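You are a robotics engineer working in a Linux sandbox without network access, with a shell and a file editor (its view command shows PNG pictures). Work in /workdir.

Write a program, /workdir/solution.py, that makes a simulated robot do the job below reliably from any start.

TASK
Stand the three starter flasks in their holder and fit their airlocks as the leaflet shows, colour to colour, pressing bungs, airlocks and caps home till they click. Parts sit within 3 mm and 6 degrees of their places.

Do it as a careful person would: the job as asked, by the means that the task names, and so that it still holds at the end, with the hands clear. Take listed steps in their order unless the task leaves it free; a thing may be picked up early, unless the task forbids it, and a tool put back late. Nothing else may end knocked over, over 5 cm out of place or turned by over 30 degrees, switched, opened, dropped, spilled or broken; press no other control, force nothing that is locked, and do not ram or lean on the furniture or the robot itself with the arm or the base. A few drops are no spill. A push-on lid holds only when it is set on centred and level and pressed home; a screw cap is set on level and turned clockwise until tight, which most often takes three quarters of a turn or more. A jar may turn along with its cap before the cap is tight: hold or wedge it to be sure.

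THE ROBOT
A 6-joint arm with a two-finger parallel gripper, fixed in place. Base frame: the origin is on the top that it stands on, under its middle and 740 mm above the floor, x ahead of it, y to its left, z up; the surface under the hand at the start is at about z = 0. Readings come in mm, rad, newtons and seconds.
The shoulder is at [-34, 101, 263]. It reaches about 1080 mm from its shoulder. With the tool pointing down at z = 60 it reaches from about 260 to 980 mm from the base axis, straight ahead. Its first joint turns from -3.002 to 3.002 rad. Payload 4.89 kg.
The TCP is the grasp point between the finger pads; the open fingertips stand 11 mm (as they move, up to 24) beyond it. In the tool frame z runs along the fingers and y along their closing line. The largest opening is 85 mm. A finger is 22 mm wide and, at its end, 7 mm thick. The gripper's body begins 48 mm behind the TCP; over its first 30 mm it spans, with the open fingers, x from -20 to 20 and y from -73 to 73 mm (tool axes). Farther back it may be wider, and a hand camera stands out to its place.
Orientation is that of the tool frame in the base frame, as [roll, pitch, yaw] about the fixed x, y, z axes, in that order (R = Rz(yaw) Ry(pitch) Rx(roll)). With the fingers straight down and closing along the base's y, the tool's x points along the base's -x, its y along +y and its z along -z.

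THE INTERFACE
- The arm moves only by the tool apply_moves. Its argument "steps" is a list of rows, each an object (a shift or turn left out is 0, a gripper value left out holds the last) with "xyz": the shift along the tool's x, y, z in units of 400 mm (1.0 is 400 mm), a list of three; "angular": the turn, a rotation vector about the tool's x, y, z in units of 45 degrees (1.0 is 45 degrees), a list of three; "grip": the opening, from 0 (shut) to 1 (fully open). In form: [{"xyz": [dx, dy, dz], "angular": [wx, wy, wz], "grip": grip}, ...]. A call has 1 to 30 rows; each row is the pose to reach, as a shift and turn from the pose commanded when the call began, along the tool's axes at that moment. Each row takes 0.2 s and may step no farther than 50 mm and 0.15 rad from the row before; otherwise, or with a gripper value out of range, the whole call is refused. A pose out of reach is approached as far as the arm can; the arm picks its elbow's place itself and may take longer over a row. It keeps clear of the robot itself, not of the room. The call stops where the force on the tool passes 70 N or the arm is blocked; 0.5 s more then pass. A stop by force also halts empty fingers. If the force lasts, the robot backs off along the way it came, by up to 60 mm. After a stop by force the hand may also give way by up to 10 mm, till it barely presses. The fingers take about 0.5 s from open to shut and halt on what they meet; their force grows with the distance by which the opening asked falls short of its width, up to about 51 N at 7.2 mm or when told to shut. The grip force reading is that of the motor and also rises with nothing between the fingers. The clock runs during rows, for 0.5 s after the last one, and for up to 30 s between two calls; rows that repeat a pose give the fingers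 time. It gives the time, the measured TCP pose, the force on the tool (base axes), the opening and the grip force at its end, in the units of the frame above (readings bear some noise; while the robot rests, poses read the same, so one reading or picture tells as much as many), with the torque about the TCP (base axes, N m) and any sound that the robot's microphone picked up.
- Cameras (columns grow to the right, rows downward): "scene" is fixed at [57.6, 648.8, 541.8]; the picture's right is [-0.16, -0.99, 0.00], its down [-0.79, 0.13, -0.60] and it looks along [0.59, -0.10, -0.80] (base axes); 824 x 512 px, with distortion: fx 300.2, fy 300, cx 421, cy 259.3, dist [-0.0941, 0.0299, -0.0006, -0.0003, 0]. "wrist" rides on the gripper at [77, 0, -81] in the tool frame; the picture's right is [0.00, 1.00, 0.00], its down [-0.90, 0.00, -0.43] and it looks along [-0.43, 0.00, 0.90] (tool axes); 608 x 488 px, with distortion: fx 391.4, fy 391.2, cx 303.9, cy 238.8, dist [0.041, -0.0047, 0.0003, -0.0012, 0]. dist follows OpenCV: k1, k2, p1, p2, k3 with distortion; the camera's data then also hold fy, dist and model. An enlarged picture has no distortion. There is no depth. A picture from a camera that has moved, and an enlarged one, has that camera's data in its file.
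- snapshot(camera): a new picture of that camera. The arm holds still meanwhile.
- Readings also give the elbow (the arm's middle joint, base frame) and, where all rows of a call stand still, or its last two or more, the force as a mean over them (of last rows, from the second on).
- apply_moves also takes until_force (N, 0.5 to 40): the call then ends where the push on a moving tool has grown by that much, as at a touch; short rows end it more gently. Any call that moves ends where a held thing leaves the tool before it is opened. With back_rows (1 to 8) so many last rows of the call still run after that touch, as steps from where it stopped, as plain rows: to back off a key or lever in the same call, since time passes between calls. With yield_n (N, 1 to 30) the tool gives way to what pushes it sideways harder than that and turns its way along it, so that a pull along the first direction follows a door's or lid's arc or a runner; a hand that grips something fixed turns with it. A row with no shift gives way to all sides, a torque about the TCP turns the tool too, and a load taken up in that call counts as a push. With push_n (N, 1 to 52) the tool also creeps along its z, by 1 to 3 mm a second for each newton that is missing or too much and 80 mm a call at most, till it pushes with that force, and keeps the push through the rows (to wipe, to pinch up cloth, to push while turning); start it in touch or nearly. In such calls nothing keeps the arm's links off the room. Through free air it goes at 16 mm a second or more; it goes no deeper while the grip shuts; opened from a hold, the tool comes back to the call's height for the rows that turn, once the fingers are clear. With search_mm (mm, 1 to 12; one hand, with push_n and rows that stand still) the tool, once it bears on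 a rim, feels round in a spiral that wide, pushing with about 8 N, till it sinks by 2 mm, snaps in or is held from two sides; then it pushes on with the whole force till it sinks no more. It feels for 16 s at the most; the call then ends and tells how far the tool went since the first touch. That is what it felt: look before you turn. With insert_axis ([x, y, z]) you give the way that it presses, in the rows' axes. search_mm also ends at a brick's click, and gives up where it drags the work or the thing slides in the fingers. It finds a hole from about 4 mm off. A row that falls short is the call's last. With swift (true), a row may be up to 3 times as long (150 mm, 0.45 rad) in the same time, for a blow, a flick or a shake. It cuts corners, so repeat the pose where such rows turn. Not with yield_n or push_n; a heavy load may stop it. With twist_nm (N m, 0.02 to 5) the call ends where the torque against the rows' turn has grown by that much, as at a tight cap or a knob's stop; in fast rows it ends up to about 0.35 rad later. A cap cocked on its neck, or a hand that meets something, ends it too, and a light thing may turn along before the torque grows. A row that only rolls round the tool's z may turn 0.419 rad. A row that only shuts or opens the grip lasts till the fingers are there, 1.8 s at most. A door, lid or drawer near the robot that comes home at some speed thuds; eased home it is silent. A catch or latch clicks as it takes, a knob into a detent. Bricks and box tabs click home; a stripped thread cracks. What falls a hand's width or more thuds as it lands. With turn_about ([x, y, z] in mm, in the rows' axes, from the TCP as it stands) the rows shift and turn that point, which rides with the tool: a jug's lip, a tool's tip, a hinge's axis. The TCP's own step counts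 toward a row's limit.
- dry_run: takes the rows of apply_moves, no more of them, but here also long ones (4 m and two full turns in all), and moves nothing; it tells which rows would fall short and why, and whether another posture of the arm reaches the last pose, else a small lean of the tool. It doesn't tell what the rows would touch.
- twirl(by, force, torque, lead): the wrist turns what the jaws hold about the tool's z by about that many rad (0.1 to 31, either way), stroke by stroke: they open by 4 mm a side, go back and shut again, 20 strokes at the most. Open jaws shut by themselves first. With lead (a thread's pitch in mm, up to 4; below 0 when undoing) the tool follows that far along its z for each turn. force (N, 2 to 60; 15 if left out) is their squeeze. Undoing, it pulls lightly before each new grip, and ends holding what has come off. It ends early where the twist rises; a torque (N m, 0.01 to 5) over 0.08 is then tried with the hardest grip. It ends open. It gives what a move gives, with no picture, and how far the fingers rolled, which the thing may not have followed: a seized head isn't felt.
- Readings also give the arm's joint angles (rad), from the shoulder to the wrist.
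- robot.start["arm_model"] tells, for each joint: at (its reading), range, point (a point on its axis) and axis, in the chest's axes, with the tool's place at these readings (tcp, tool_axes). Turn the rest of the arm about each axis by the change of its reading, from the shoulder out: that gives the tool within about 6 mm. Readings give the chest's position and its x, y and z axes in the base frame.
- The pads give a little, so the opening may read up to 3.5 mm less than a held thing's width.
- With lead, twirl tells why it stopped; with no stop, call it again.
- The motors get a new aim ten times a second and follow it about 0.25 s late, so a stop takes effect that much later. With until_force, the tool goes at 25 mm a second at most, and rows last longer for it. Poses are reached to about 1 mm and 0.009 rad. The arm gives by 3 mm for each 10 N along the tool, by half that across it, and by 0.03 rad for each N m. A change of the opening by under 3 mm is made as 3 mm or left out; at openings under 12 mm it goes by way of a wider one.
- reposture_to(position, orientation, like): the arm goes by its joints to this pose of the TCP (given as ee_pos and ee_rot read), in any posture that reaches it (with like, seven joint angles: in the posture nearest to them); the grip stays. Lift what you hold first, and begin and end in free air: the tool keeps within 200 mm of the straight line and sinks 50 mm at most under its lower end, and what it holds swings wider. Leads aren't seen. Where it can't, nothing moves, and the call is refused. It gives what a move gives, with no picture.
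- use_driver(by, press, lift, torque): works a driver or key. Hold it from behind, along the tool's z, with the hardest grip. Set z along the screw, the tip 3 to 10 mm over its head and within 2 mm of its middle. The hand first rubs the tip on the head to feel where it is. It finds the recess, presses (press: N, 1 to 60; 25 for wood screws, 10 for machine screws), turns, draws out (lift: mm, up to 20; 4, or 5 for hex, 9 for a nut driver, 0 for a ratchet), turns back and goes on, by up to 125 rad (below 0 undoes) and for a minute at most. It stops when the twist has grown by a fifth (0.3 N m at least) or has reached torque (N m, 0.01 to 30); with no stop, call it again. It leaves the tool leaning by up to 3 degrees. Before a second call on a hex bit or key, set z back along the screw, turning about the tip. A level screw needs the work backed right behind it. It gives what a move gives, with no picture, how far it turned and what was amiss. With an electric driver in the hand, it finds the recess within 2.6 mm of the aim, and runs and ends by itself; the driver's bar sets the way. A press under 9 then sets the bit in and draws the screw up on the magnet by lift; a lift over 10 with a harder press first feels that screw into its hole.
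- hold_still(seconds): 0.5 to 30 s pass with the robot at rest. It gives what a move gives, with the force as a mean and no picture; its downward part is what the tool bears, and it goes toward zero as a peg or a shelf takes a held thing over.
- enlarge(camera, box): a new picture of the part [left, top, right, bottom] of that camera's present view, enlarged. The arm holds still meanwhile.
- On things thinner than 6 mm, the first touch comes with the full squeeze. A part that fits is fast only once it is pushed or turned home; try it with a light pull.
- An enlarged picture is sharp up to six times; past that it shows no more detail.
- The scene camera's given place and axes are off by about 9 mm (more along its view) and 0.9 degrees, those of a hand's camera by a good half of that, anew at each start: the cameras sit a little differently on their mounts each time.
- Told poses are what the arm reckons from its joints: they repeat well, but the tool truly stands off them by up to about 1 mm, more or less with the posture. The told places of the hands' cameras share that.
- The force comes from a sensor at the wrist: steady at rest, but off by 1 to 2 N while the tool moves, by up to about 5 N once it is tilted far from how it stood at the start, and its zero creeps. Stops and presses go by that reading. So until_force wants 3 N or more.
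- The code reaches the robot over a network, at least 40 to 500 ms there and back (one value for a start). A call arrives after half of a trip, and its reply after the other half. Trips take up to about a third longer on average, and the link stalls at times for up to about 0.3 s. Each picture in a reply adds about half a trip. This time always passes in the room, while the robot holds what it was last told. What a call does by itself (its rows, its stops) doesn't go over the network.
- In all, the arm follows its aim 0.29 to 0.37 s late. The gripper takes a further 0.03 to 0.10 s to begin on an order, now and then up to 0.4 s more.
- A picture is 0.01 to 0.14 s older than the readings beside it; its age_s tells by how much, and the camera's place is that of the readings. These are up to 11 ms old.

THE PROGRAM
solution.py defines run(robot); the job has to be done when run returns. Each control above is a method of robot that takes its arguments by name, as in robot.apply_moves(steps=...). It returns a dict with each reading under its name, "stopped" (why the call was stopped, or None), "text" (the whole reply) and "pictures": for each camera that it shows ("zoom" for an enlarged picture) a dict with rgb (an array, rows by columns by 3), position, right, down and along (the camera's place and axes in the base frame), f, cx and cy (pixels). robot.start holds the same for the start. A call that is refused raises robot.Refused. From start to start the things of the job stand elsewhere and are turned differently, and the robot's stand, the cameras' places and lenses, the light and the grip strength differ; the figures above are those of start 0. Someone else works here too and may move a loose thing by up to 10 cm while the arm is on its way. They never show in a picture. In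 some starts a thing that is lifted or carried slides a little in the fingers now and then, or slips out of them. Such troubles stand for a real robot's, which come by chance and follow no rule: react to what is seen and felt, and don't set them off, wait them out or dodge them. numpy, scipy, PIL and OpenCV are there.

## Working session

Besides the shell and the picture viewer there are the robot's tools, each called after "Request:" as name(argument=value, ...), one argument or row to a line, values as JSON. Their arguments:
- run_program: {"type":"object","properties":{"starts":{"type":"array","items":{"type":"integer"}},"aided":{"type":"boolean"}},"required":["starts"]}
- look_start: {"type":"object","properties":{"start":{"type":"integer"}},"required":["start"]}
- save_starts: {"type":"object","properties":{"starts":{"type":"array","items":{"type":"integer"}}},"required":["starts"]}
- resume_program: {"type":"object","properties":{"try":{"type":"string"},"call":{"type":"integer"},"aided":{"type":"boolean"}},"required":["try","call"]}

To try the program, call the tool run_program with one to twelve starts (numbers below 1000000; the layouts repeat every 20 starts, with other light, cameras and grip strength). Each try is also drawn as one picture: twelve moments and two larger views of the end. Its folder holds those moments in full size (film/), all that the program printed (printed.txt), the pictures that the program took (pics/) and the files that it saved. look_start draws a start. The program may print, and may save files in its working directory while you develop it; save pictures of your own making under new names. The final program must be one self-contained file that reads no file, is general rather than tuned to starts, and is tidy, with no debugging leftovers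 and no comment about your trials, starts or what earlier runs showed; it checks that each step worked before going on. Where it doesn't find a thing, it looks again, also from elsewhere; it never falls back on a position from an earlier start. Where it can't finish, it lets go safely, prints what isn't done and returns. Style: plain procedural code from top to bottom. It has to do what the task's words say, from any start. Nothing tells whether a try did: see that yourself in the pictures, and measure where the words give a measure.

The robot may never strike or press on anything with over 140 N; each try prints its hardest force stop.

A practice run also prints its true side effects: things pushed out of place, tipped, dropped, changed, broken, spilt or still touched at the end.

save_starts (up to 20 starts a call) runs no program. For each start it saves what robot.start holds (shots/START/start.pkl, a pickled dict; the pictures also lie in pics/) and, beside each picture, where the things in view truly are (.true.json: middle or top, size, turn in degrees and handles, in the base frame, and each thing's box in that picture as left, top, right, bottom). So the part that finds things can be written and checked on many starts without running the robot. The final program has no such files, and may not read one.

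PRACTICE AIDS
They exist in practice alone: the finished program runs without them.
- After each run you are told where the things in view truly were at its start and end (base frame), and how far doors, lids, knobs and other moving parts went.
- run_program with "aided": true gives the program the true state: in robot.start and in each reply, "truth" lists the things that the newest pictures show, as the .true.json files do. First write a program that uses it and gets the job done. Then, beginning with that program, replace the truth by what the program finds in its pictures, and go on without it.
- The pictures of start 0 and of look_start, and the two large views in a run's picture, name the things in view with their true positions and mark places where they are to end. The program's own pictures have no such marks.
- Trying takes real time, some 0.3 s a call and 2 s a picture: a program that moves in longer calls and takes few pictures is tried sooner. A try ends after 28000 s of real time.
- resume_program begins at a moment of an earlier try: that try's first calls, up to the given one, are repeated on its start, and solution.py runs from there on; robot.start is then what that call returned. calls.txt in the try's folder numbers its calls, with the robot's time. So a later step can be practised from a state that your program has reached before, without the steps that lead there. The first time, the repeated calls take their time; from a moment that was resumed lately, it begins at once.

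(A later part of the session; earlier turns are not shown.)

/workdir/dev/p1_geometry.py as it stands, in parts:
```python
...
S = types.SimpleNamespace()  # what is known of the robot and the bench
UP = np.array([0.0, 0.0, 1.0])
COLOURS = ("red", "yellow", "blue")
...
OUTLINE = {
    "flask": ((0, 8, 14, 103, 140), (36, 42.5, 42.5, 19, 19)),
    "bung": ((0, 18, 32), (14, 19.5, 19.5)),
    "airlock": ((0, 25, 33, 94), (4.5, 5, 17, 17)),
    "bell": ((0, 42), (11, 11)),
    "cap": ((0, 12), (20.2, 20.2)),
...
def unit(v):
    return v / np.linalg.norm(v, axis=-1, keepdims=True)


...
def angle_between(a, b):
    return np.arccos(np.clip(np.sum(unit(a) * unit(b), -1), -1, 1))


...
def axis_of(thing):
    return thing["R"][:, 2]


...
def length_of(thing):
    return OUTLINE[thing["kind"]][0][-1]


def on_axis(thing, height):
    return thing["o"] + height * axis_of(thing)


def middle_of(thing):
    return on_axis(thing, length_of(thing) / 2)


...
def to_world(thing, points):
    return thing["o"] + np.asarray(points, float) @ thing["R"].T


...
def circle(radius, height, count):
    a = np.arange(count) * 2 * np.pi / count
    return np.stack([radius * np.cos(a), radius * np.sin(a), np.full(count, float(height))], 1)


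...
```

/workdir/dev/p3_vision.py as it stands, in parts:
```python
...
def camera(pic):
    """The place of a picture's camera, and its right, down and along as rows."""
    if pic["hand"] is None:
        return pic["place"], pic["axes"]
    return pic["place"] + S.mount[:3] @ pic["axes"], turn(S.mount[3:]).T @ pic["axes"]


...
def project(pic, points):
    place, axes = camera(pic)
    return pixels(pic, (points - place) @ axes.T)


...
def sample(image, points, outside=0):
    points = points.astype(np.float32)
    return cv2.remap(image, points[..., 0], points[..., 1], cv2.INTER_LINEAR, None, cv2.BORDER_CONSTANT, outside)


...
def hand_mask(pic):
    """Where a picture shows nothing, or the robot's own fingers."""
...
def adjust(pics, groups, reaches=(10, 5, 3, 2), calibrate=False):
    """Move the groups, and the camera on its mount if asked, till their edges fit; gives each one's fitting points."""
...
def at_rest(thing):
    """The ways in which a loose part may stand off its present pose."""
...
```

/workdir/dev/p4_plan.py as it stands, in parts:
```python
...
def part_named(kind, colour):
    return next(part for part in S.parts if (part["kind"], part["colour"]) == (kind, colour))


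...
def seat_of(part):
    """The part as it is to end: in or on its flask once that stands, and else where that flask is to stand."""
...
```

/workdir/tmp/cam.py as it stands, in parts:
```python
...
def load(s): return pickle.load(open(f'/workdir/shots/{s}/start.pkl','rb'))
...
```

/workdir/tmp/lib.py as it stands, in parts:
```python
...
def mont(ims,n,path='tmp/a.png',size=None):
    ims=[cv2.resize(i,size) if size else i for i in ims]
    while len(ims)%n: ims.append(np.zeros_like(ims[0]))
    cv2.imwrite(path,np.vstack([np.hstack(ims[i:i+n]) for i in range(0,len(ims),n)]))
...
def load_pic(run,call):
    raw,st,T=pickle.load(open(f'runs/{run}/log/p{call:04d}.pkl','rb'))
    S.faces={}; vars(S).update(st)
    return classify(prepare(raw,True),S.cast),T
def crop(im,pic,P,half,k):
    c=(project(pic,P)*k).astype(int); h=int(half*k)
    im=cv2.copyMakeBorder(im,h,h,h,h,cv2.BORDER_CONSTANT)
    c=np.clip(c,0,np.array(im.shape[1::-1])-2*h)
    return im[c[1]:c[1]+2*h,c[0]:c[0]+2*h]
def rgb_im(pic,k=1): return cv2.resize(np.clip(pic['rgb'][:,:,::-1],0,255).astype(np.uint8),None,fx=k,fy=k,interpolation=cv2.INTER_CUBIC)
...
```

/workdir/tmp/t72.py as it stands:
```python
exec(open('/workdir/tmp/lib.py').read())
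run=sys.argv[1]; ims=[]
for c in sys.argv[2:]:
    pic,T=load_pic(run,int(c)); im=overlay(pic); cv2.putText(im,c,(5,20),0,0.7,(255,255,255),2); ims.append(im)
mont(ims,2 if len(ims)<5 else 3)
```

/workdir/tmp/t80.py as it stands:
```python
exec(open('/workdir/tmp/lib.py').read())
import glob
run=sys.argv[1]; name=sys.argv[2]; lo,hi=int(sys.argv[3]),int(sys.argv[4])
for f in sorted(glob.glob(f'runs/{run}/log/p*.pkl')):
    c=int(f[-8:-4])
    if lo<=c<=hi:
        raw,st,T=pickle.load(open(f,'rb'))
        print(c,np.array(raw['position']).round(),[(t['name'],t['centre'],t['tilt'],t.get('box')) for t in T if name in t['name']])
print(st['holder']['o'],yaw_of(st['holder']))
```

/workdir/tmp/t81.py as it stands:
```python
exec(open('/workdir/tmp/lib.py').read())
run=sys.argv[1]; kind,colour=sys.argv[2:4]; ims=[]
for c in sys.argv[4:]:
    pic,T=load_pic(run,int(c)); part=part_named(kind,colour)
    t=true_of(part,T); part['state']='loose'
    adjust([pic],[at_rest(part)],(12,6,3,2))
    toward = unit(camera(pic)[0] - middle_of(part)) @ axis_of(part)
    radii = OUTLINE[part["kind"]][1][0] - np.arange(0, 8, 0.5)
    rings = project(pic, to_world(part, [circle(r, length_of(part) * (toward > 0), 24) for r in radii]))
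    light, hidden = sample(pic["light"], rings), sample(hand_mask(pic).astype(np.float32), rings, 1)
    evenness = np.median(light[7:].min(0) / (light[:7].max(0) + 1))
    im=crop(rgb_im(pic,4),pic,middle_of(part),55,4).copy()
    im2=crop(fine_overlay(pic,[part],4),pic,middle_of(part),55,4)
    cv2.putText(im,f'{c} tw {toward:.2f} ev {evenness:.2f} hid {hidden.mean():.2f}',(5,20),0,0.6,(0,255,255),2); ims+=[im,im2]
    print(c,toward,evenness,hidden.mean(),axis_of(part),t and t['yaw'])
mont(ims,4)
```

```bash
cd /workdir; ls runs/070_start153/log | grep -E "p02[6-9]" | tr '\n' ' '; cat > tmp/t85.py <<'EOF'
exec(open('/workdir/tmp/lib.py').read())
ims=[]
for run,c,colour in [a.split(',') for a in sys.argv[1:]]:
    pic,T=load_pic(run,int(c)); part=part_named('bell',colour); seat=seat_of(part)
    light = [[sample(pic["light"], project(pic, to_world(seat, circle(r, length_of(seat), 24)))[None])] for r in (5, 15)]
    im=rgb_im(pic,3)
    for r in (5,15):
        for p in project(pic, to_world(seat, circle(r, length_of(seat), 24))): cv2.circle(im,tuple((p*3+1).astype(int).tolist()),1,(0,255,0),-1)
    im=crop(im,pic,on_axis(seat,42),70,3).copy()
    cv2.putText(im,f'{c} {np.median(light[0]):.0f}/{np.median(light[1]):.0f}',(5,20),0,0.6,(0,255,255),2); ims.append(im)
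mont(ims,4)
EOF
python tmp/t85.py 070_start153,269,yellow 070_start153,277,yellow 070_start153,271,yellow 070_start153,254,blue; cp tmp/a.png tmp/b.png; python tmp/t81.py 070_start157 cap red 476 478 480 482
```

```text
p0262.pkl p0269.pkl p0271.pkl p0273.pkl p0275.pkl p0277.pkl p0279.pkl p0281.pkl p0283.pkl p0285.pkl p0287.pkl p0289.pkl p0291.pkl p0293.pkl p0295.pkl p0297.pkl p0299.pkl 476 -0.8236241503384252 0.5196218 0.0 [-0.85 -0.52 -0.  ] -59.0
478 -0.8030160689706624 0.5794892 0.0 [-0.85 -0.53 -0.  ] -59.0
480 0.7772725221625252 0.66375566 0.0 [-0.86 -0.52 -0.  ] -59.0
482 0.5423975117583111 0.7195549 0.0 [0.86 0.52 0.  ] -59.0
```

View /workdir/tmp/b.png

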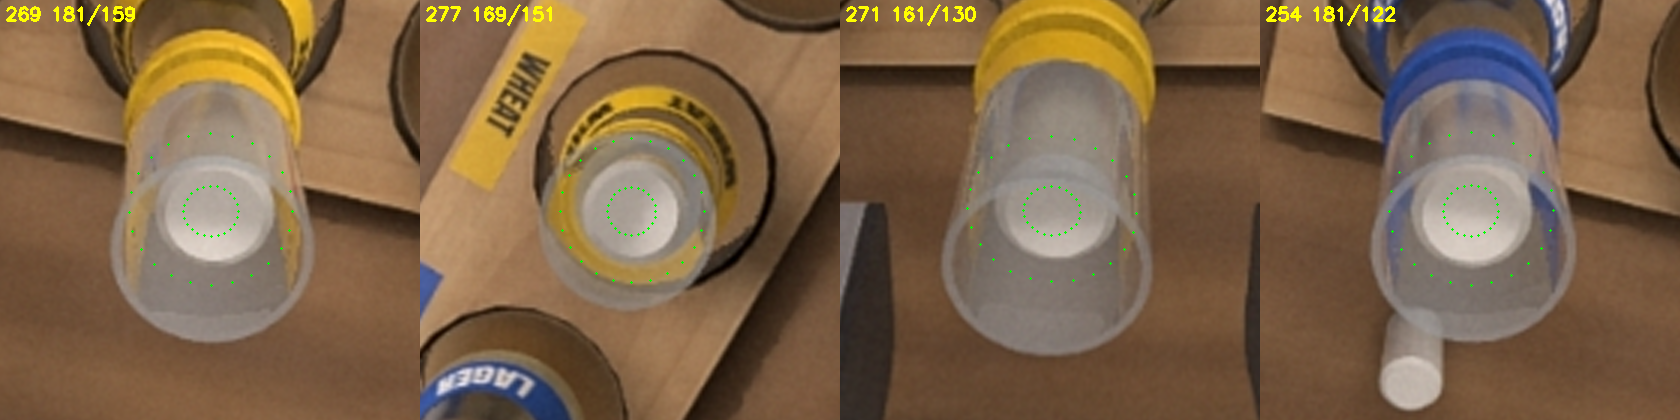

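View /workdir/tmp/a.png

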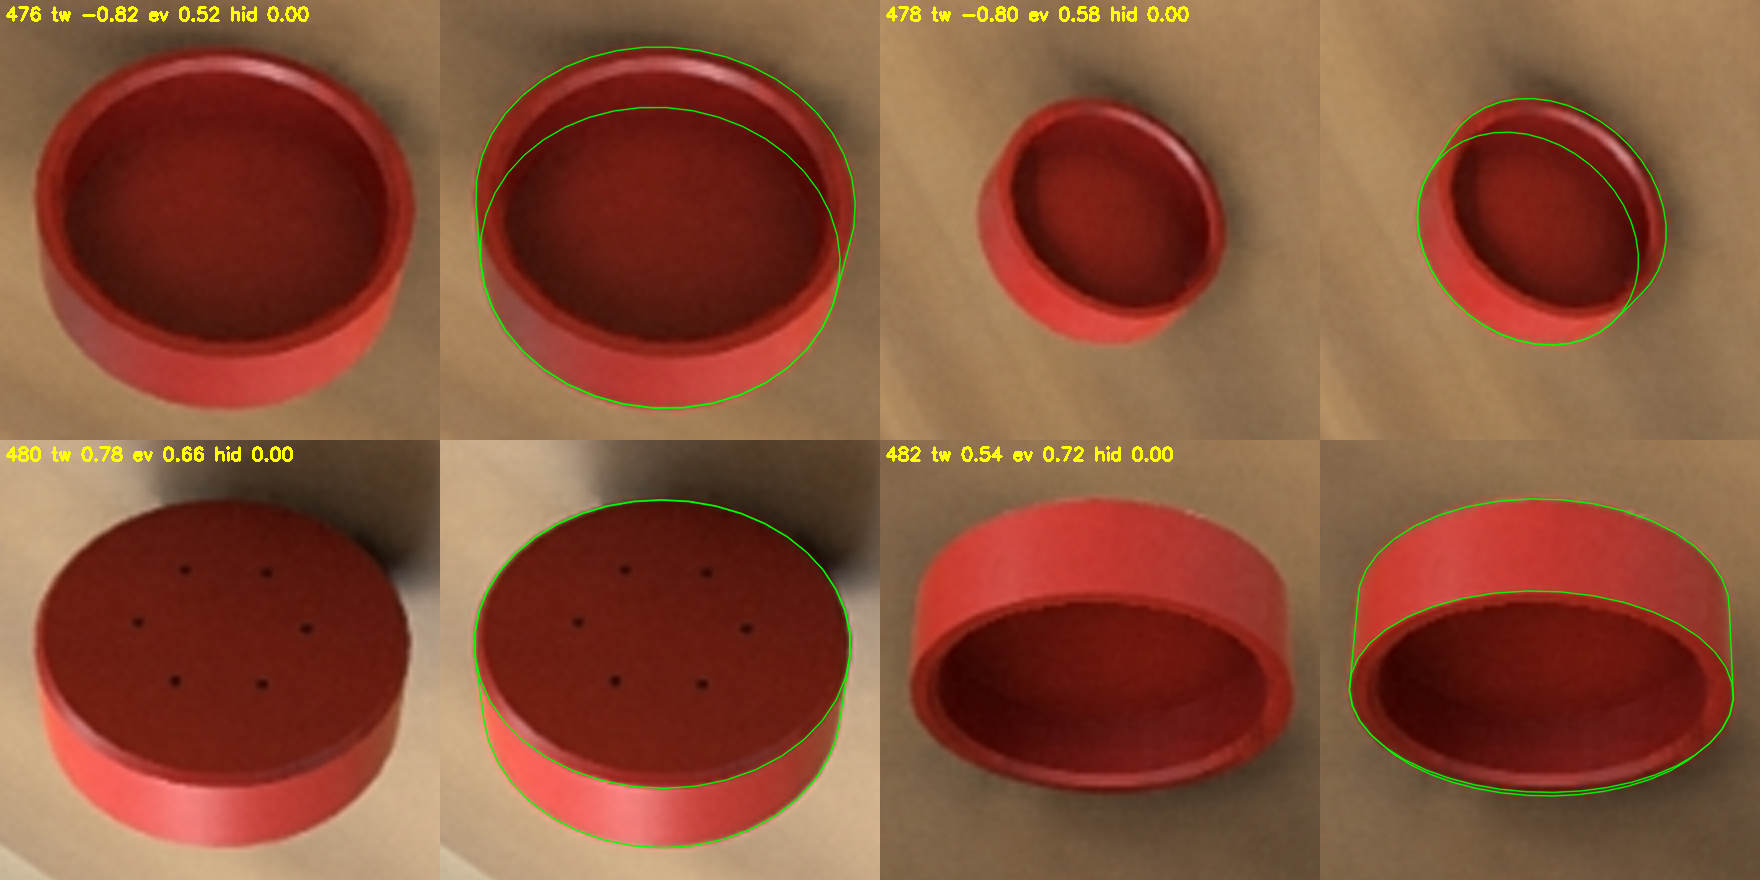

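```bash
cd /workdir; cat > tmp/t86.py <<'EOF'
exec(open('/workdir/tmp/lib.py').read())
import glob
B=[]; E=[]
for run in sorted(glob.glob('runs/06[1-8]_*')+glob.glob('runs/070_*'))[int(sys.argv[1])::2]:
    run=run[5:]
    for f in sorted(glob.glob(f'runs/{run}/log/p*.pkl')):
        raw,st,T=pickle.load(open(f,'rb'))
        if not st.get('parts') or st.get('held') is not None or not T: continue
        S.faces={}; vars(S).update(st); pic=None; c=int(f[-8:-4])
        cam=np.array(raw['position'])
        for colour in COLOURS:
            if part_named('airlock',colour)['state'] not in ('fitted','seated'): continue
            seat=seat_of(part_named('bell',colour)); top=on_axis(seat,42)
            if np.linalg.norm(top-cam)>300 or angle_between(cam-top,UP)>0.9: continue
            if any('cap' in t['name'] and np.linalg.norm(t['centre']-top)<50 for t in T): continue
            if pic is None: pic,_=load_pic(run,c)
            rings=project(pic,to_world(seat,[circle(r,42,24) for r in np.arange(0,18,1.)]))
            if sample(hand_mask(pic).astype(np.float32),rings,1).mean()>0.02: continue
            has=any('bell' in t['name'] and np.linalg.norm(t['centre']-middle_of(seat))<12 for t in T)
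            im=cv2.resize(crop(rgb_im(pic,2),pic,top,60,2),(150,150))
            B.append((run,c,colour,has,sample(pic['rgb'],rings),im,np.linalg.norm(top-cam),angle_between(cam-top,UP),part_named('bell',colour)['state']))
        for t in T:
            if ('white airlock bell' in t['name'] or 'dust cap' in t['name']) and t['centre'][2]<60 and np.linalg.norm(t['centre']-cam)<330:
                kind='bell' if 'bell' in t['name'] else 'cap'
                if t['tilt']<10 and np.linalg.norm(t['centre']-cam)>215 and c%7: continue
                cands=[p for p in S.parts if p['kind']==kind and p['state']!='fitted' and np.linalg.norm(middle_of(p)-t['centre'])<5]
                if not cands: continue
                if pic is None: pic,_=load_pic(run,c); cands=[p for p in S.parts if p['kind']==kind and np.linalg.norm(middle_of(p)-t['centre'])<5]
                part=cands[0]; part['state']='loose'
                if (abs(axis_of(part)[2])>0.9)!=(t['tilt']>150 or t['tilt']<10): continue
                toward = unit(camera(pic)[0] - middle_of(part)) @ axis_of(part)
                if abs(toward)<0.6: continue
                if np.linalg.norm(project(pic,middle_of(part))-pic['centre'])>170: continue
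                adjust([pic],[at_rest(part)],(12,6,3,2))
                radii = OUTLINE[kind][1][0] - np.arange(0, 12.1, 0.5)
                rings = project(pic, to_world(part, [circle(r, length_of(part) * (toward > 0), 24) for r in radii]))
                if sample(hand_mask(pic).astype(np.float32), rings, 1).mean()>0.1: continue
                im=cv2.resize(crop(rgb_im(pic,2),pic,on_axis(part,length_of(part)*(toward>0)),40 if kind=='bell' else 70,2),(150,150))
                E.append((run,c,kind,t['tilt'],sample(pic["light"], rings)+1,im))
pickle.dump((B,E),open(f'tmp/be{sys.argv[1]}.pkl','wb')); print(len(B),len(E))
EOF
time (python tmp/t86.py 0 & python tmp/t86.py 1; wait)
```

```text
175 278
180 281
real	1m0.547s
user	1m11.977s
sys	0m18.804s
```

```bash
cd /workdir; cat > tmp/t87.py <<'EOF'
exec(open('/workdir/tmp/lib.py').read())
B,E=[sum(x,[]) for x in zip(*[pickle.load(open(f'tmp/be{i}.pkl','rb')) for i in (0,1)])]
has=np.array([b[3] for b in B])
M={'max5/15':lambda x:np.median(x[5].max(-1))/np.median(x[15].max(-1)),
   'min5/15':lambda x:np.median(x[5].min(-1))/np.median(x[15].min(-1)),
   'min5/14':lambda x:np.median(x[5].min(-1))/np.median(x[14].min(-1)),
   'min5/13':lambda x:np.median(x[5].min(-1))/np.median(x[13].min(-1)),
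   'min6/13p':lambda x:np.median(x[6].min(-1)/x[13].min(-1)),
   'min7/13':lambda x:np.median(x[7].min(-1))/np.median(x[13].min(-1)),
   'mean6/14':lambda x:np.median(x[6].mean(-1))/np.median(x[14].mean(-1)),
   'mean7/13':lambda x:np.median(x[7].mean(-1))/np.median(x[13].mean(-1)),
   'p25':lambda x:np.percentile(x[2:8].min(-1),20)/np.median(x[13:16].min(-1)),
   }
print(has.sum(),(~has).sum())
for k,m in M.items():
    v=np.array([m(b[4]) for b in B]); print(k,'bell',np.sort(v[has])[:6],'empty',np.sort(v[~has])[-6:])
m=M['min5/15']; B.sort(key=lambda b:m(b[4]))
ims=[]
for b in [b for b in B if b[3]][:20]+[b for b in B if not b[3]][-20:]:
    im=b[5].copy(); cv2.putText(im,f'{m(b[4]):.2f} {b[3]}',(3,16),0,0.5,(0,255,255),1); cv2.putText(im,f'{b[0][:3]} {b[0][9:]} {b[1]}',(3,144),0,0.45,(0,255,255),1); ims.append(im)
mont(ims,10)
EOF
python tmp/t87.py
```

```text
287 68
max5/15 bell [1.08 1.09 1.11 1.11 1.13 1.13] empty [1.13 1.14 1.16 1.19 1.22 1.24]
min5/15 bell [1.2  1.24 1.24 1.26 1.28 1.29] empty [1.17 1.17 1.17 1.19 1.2  1.38]
min5/14 bell [1.18 1.21 1.24 1.26 1.26 1.26] empty [1.16 1.16 1.22 1.24 1.27 1.49]
min5/13 bell [1.16 1.19 1.21 1.23 1.23 1.25] empty [1.15 1.16 1.17 1.24 1.27 1.31]
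min6/13p bell [1.22 1.25 1.25 1.27 1.28 1.3 ] empty [1.09 1.09 1.1  1.1  1.16 1.19]
min7/13 bell [1.16 1.18 1.2  1.22 1.23 1.25] empty [1.08 1.08 1.09 1.1  1.1  1.2 ]
mean6/14 bell [1.21 1.22 1.22 1.22 1.23 1.24] empty [1.09 1.09 1.1  1.11 1.13 1.14]
mean7/13 bell [1.17 1.18 1.19 1.21 1.22 1.22] empty [1.07 1.08 1.08 1.09 1.1  1.1 ]
p25 bell [1.15 1.16 1.18 1.18 1.19 1.23] empty [1.05 1.06 1.06 1.09 1.09 1.13]
```

View /workdir/tmp/a.png

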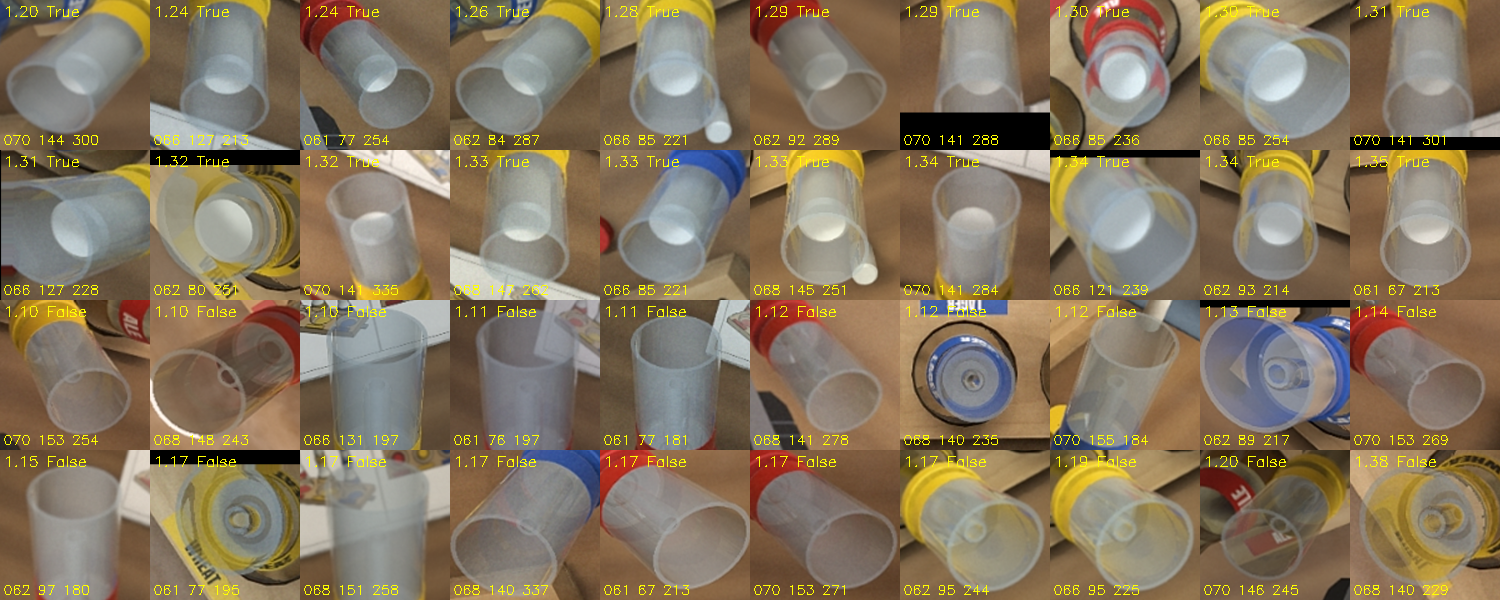

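```bash
cd /workdir; cat > tmp/t87.py <<'EOF'
exec(open('/workdir/tmp/lib.py').read())
B,E=[sum(x,[]) for x in zip(*[pickle.load(open(f'tmp/be{i}.pkl','rb')) for i in (0,1)])]
has=np.array([b[3] for b in B]); X=np.array([b[4] for b in B])
res=[]
for name,G in (('mean',X.mean(-1)),('min',X.min(-1)),('blue',X[...,2]),('mm',X.mean(-1)+X.min(-1))):
    for a in ((4,9),(5,8),(6,7),(6,9),(7,8),(7,9),(8,9)):
        for b in ((12,15),(13,14),(13,16),(14,15),(14,17),(15,16)):
            for pa in (30,50):
                for pb in (30,50):
                    v=np.percentile(G[:,a[0]:a[1]],pa,axis=(1,2))/np.percentile(G[:,b[0]:b[1]],pb,axis=(1,2))
                    res.append((v[has].min()/v[~has].max(),name,a,b,pa,pb,np.sort(v[has])[:4],np.sort(v[~has])[-4:]))
res.sort(key=lambda r:-r[0])
for r in res[:12]: print(r)
# ends
def old(l): 
    lo,hi=np.percentile(l[8:21],(10,90)); return max(np.median(l[7:16].min(0)/l[:7].max(0)),lo/hi+0.06)
for kind in ('bell','cap'):
    for nm,f in (('old',old),('skip2',lambda l:max(np.median(l[7:16].min(0)/l[2:7].max(0)),np.divide(*np.percentile(l[8:21],(10,90)))+0.06)),
                 ('skip3',lambda l:max(np.median(l[7:16].min(0)/l[3:7].max(0)),np.divide(*np.percentile(l[8:21],(10,90)))+0.06)),
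                 ('radial',lambda l:np.median(l[3:21].min(0)/l[3:21].max(0))),('radial8',lambda l:np.median(l[8:21].min(0)/l[8:21].max(0))),
                 ('step',lambda l:np.median(l[6:11].min(0)/l[2:6].max(0)))):
        up=np.sort([f(e[4]) for e in E if e[2]==kind and e[3]<10]); dn=np.sort([f(e[4]) for e in E if e[2]==kind and e[3]>150])
        print(kind,nm,len(up),'up',up[:5],'down',dn[-4:],'side',np.array([f(e[4]) for e in sorted(E,key=lambda e:old(e[4])) if e[2]==kind and 10<e[3]<150]))
ims=[]
for e in sorted(E,key=lambda e:(e[2],old(e[4]))):
    if 10<e[3]<150:
        im=e[5].copy(); cv2.putText(im,f'{old(e[4]):.2f}',(3,16),0,0.5,(0,255,255),1); ims.append(im)
mont(ims,12)
EOF
python tmp/t87.py
```

```text
(np.float32(1.1087234), 'blue', (7, 9), (15, 16), 50, 50, array([1.28, 1.28, 1.3 , 1.3 ], dtype=float32), array([1.13, 1.14, 1.15, 1.15], dtype=float32))
(np.float32(1.1046753), 'blue', (8, 9), (15, 16), 50, 50, array([1.27, 1.28, 1.29, 1.29], dtype=float32), array([1.13, 1.14, 1.14, 1.15], dtype=float32))
(np.float32(1.1028637), 'blue', (7, 9), (14, 17), 50, 50, array([1.27, 1.28, 1.29, 1.3 ], dtype=float32), array([1.12, 1.14, 1.14, 1.15], dtype=float32))
(np.float32(1.1027555), 'blue', (6, 9), (15, 16), 50, 50, array([1.28, 1.28, 1.3 , 1.3 ], dtype=float32), array([1.13, 1.14, 1.16, 1.16], dtype=float32))
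(np.float32(1.0988619), 'blue', (8, 9), (14, 17), 50, 50, array([1.26, 1.28, 1.28, 1.29], dtype=float32), array([1.12, 1.13, 1.15, 1.15], dtype=float32))
(np.float32(1.0985522), 'blue', (7, 8), (15, 16), 50, 50, array([1.28, 1.28, 1.3 , 1.31], dtype=float32), array([1.14, 1.15, 1.16, 1.16], dtype=float32))
(np.float32(1.0943987), 'blue', (6, 9), (14, 17), 50, 50, array([1.27, 1.28, 1.3 , 1.3 ], dtype=float32), array([1.14, 1.14, 1.15, 1.16], dtype=float32))
(np.float32(1.0916989), 'blue', (7, 9), (13, 16), 50, 50, array([1.24, 1.24, 1.26, 1.28], dtype=float32), array([1.12, 1.12, 1.13, 1.13], dtype=float32))
(np.float32(1.0875607), 'blue', (8, 9), (13, 16), 50, 50, array([1.23, 1.24, 1.25, 1.27], dtype=float32), array([1.1 , 1.12, 1.12, 1.13], dtype=float32))
(np.float32(1.0871693), 'blue', (8, 9), (13, 14), 50, 50, array([1.21, 1.22, 1.23, 1.24], dtype=float32), array([1.08, 1.1 , 1.1 , 1.11], dtype=float32))
(np.float32(1.0862012), 'blue', (7, 8), (14, 17), 50, 50, array([1.27, 1.28, 1.3 , 1.3 ], dtype=float32), array([1.13, 1.13, 1.15, 1.17], dtype=float32))
(np.float32(1.086097), 'blue', (4, 9), (13, 14), 30, 50, array([1.21, 1.21, 1.22, 1.22], dtype=float32), array([1.06, 1.1 , 1.11, 1.11], dtype=float32))
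bell old 251 up [0.99 0.99 1.   1.01 1.01] down [0.79 0.79 0.79 0.8 ] side [0.58 0.64 0.64 0.65 0.66 0.66 0.69 0.69 0.72 0.72 0.73 0.73 0.73 0.75 0.75 0.78 0.81 0.82 0.93 0.94 0.94 0.94 0.94 0.95 0.95 0.96 0.96 0.96 0.97 0.98 0.98 0.99 0.99 0.99 1.   1.01 1.02 1.03]
bell skip2 251 up [0.99 0.99 1.   1.01 1.01] down [0.79 0.79 0.79 0.8 ] side [0.6  0.64 0.64 0.66 0.73 0.66 0.69 0.84 0.74 0.72 0.84 0.85 0.89 0.9  0.89 0.78 0.81 0.82 0.93 0.94 0.94 0.94 0.94 0.95 0.95 0.96 0.96 0.96 0.99 0.98 0.98 0.99 0.99 0.99 1.   1.01 1.02 1.03]
bell skip3 251 up [0.99 0.99 1.   1.01 1.01] down [0.79 0.79 0.79 0.8 ] side [0.71 0.64 0.64 0.72 0.78 0.66 0.69 0.88 0.77 0.79 0.88 0.91 0.9  0.94 0.91 0.78 0.81 0.82 0.93 0.94 0.94 0.94 0.94 0.95 0.95 0.96 0.96 0.96 0.99 0.98 0.98 0.99 0.99 0.99 1.   1.01 1.02 1.03]
bell radial 251 up [0.73 0.75 0.76 0.76 0.76] down [0.69 0.69 0.69 0.7 ] side [0.6  0.52 0.54 0.65 0.66 0.49 0.54 0.74 0.69 0.77 0.71 0.71 0.76 0.79 0.78 0.77 0.81 0.77 0.69 0.71 0.71 0.7  0.69 0.86 0.85 0.88 0.68 0.87 0.68 0.63 0.67 0.85 0.7  0.88 0.67 0.71 0.84 0.77]
bell radial8 251 up [0.96 0.97 0.98 0.98 0.98] down [0.9  0.9  0.91 0.91] side [0.7  0.77 0.74 0.71 0.82 0.76 0.77 0.78 0.82 0.81 0.75 0.8  0.81 0.83 0.82 0.87 0.86 0.87 0.94 0.94 0.94 0.96 0.94 0.91 0.91 0.93 0.96 0.93 0.95 0.95 0.95 0.93 0.95 0.94 0.97 0.94 0.95 0.97]
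bell step 251 up [0.98 0.99 0.99 0.99 0.99] down [0.64 0.64 0.65 0.66] side [0.63 0.57 0.6  0.67 0.75 0.57 0.58 0.83 0.74 0.73 0.83 0.89 0.94 0.97 0.94 0.7  0.7  0.7  0.9  0.85 0.9  0.88 0.9  0.91 0.91 0.93 0.79 0.97 0.99 1.01 0.99 0.93 0.99 0.98 0.99 1.02 0.98 1.03]
cap old 223 up [0.95 0.97 0.97 0.98 0.98] down [0.75 0.75 0.75 0.98] side [0.72 0.84 0.85]
cap skip2 223 up [0.95 0.97 0.98 0.98 0.98] down [0.75 0.75 0.75 0.99] side [0.72 0.9  0.94]
cap skip3 223 up [0.96 0.97 0.98 0.98 0.98] down [0.75 0.75 0.75 0.99] side [0.72 0.97 0.98]
cap radial 223 up [0.72 0.74 0.76 0.83 0.86] down [0.67 0.67 0.67 0.68] side [0.6  0.9  0.91]
cap radial8 223 up [0.93 0.95 0.96 0.96 0.96] down [0.75 0.76 0.78 0.93] side [0.76 0.95 0.97]
cap step 223 up [0.98 0.98 0.99 0.99 0.99] down [0.67 0.68 0.68 0.99] side [0.61 0.91 0.95]
```

View /workdir/tmp/a.png

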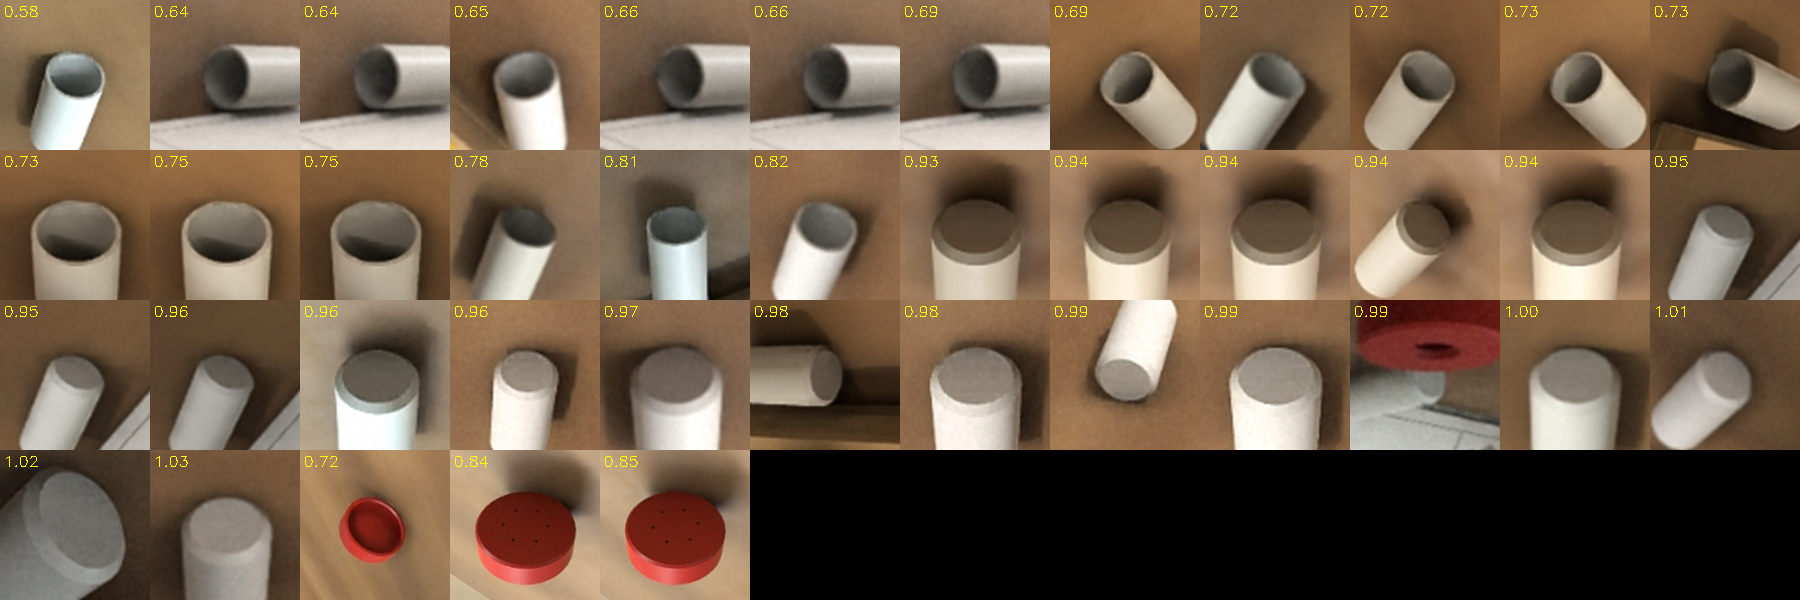

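```bash
cd /workdir; python tmp/t80.py 070_start157 "yellow banded" 202 222; python tmp/t72.py 070_start157 204 206 208 210; cp tmp/a.png tmp/b.png;  python tmp/t72.py 070_start153 289 291 293 295
```

```text
204 [-67. 716. 399.] [('yellow banded airlock', [-62.0, 757.0, 48.0], 130, None)]
206 [126. 813. 282.] [('yellow banded airlock', [-62.0, 757.0, 48.0], 130, None)]
208 [175. 594. 364.] [('yellow banded airlock', [-62.0, 757.0, 48.0], 130, None)]
210 [-43. 468. 465.] [('yellow banded airlock', [-62.0, 757.0, 48.0], 130, None)]
212 [-64. 416. 466.] [('yellow banded airlock', [-62.0, 757.0, 48.0], 130, None)]
214 [247. 316. 478.] [('yellow banded airlock', [-62.0, 757.0, 48.0], 130, None)]
216 [286. 375. 438.] [('yellow banded airlock', [-62.0, 757.0, 48.0], 130, None)]
218 [291. 811. 479.] [('yellow banded airlock', [-62.0, 757.0, 48.0], 130, None)]
220 [-49. 867. 480.] [('yellow banded airlock', [-62.0, 757.0, 48.0], 130, None)]
222 [-37. 813. 388.] [('yellow banded airlock', [-62.0, 757.0, 48.0], 130, None)]
[143.6  539.86   0.  ] 1.571067009675702
```

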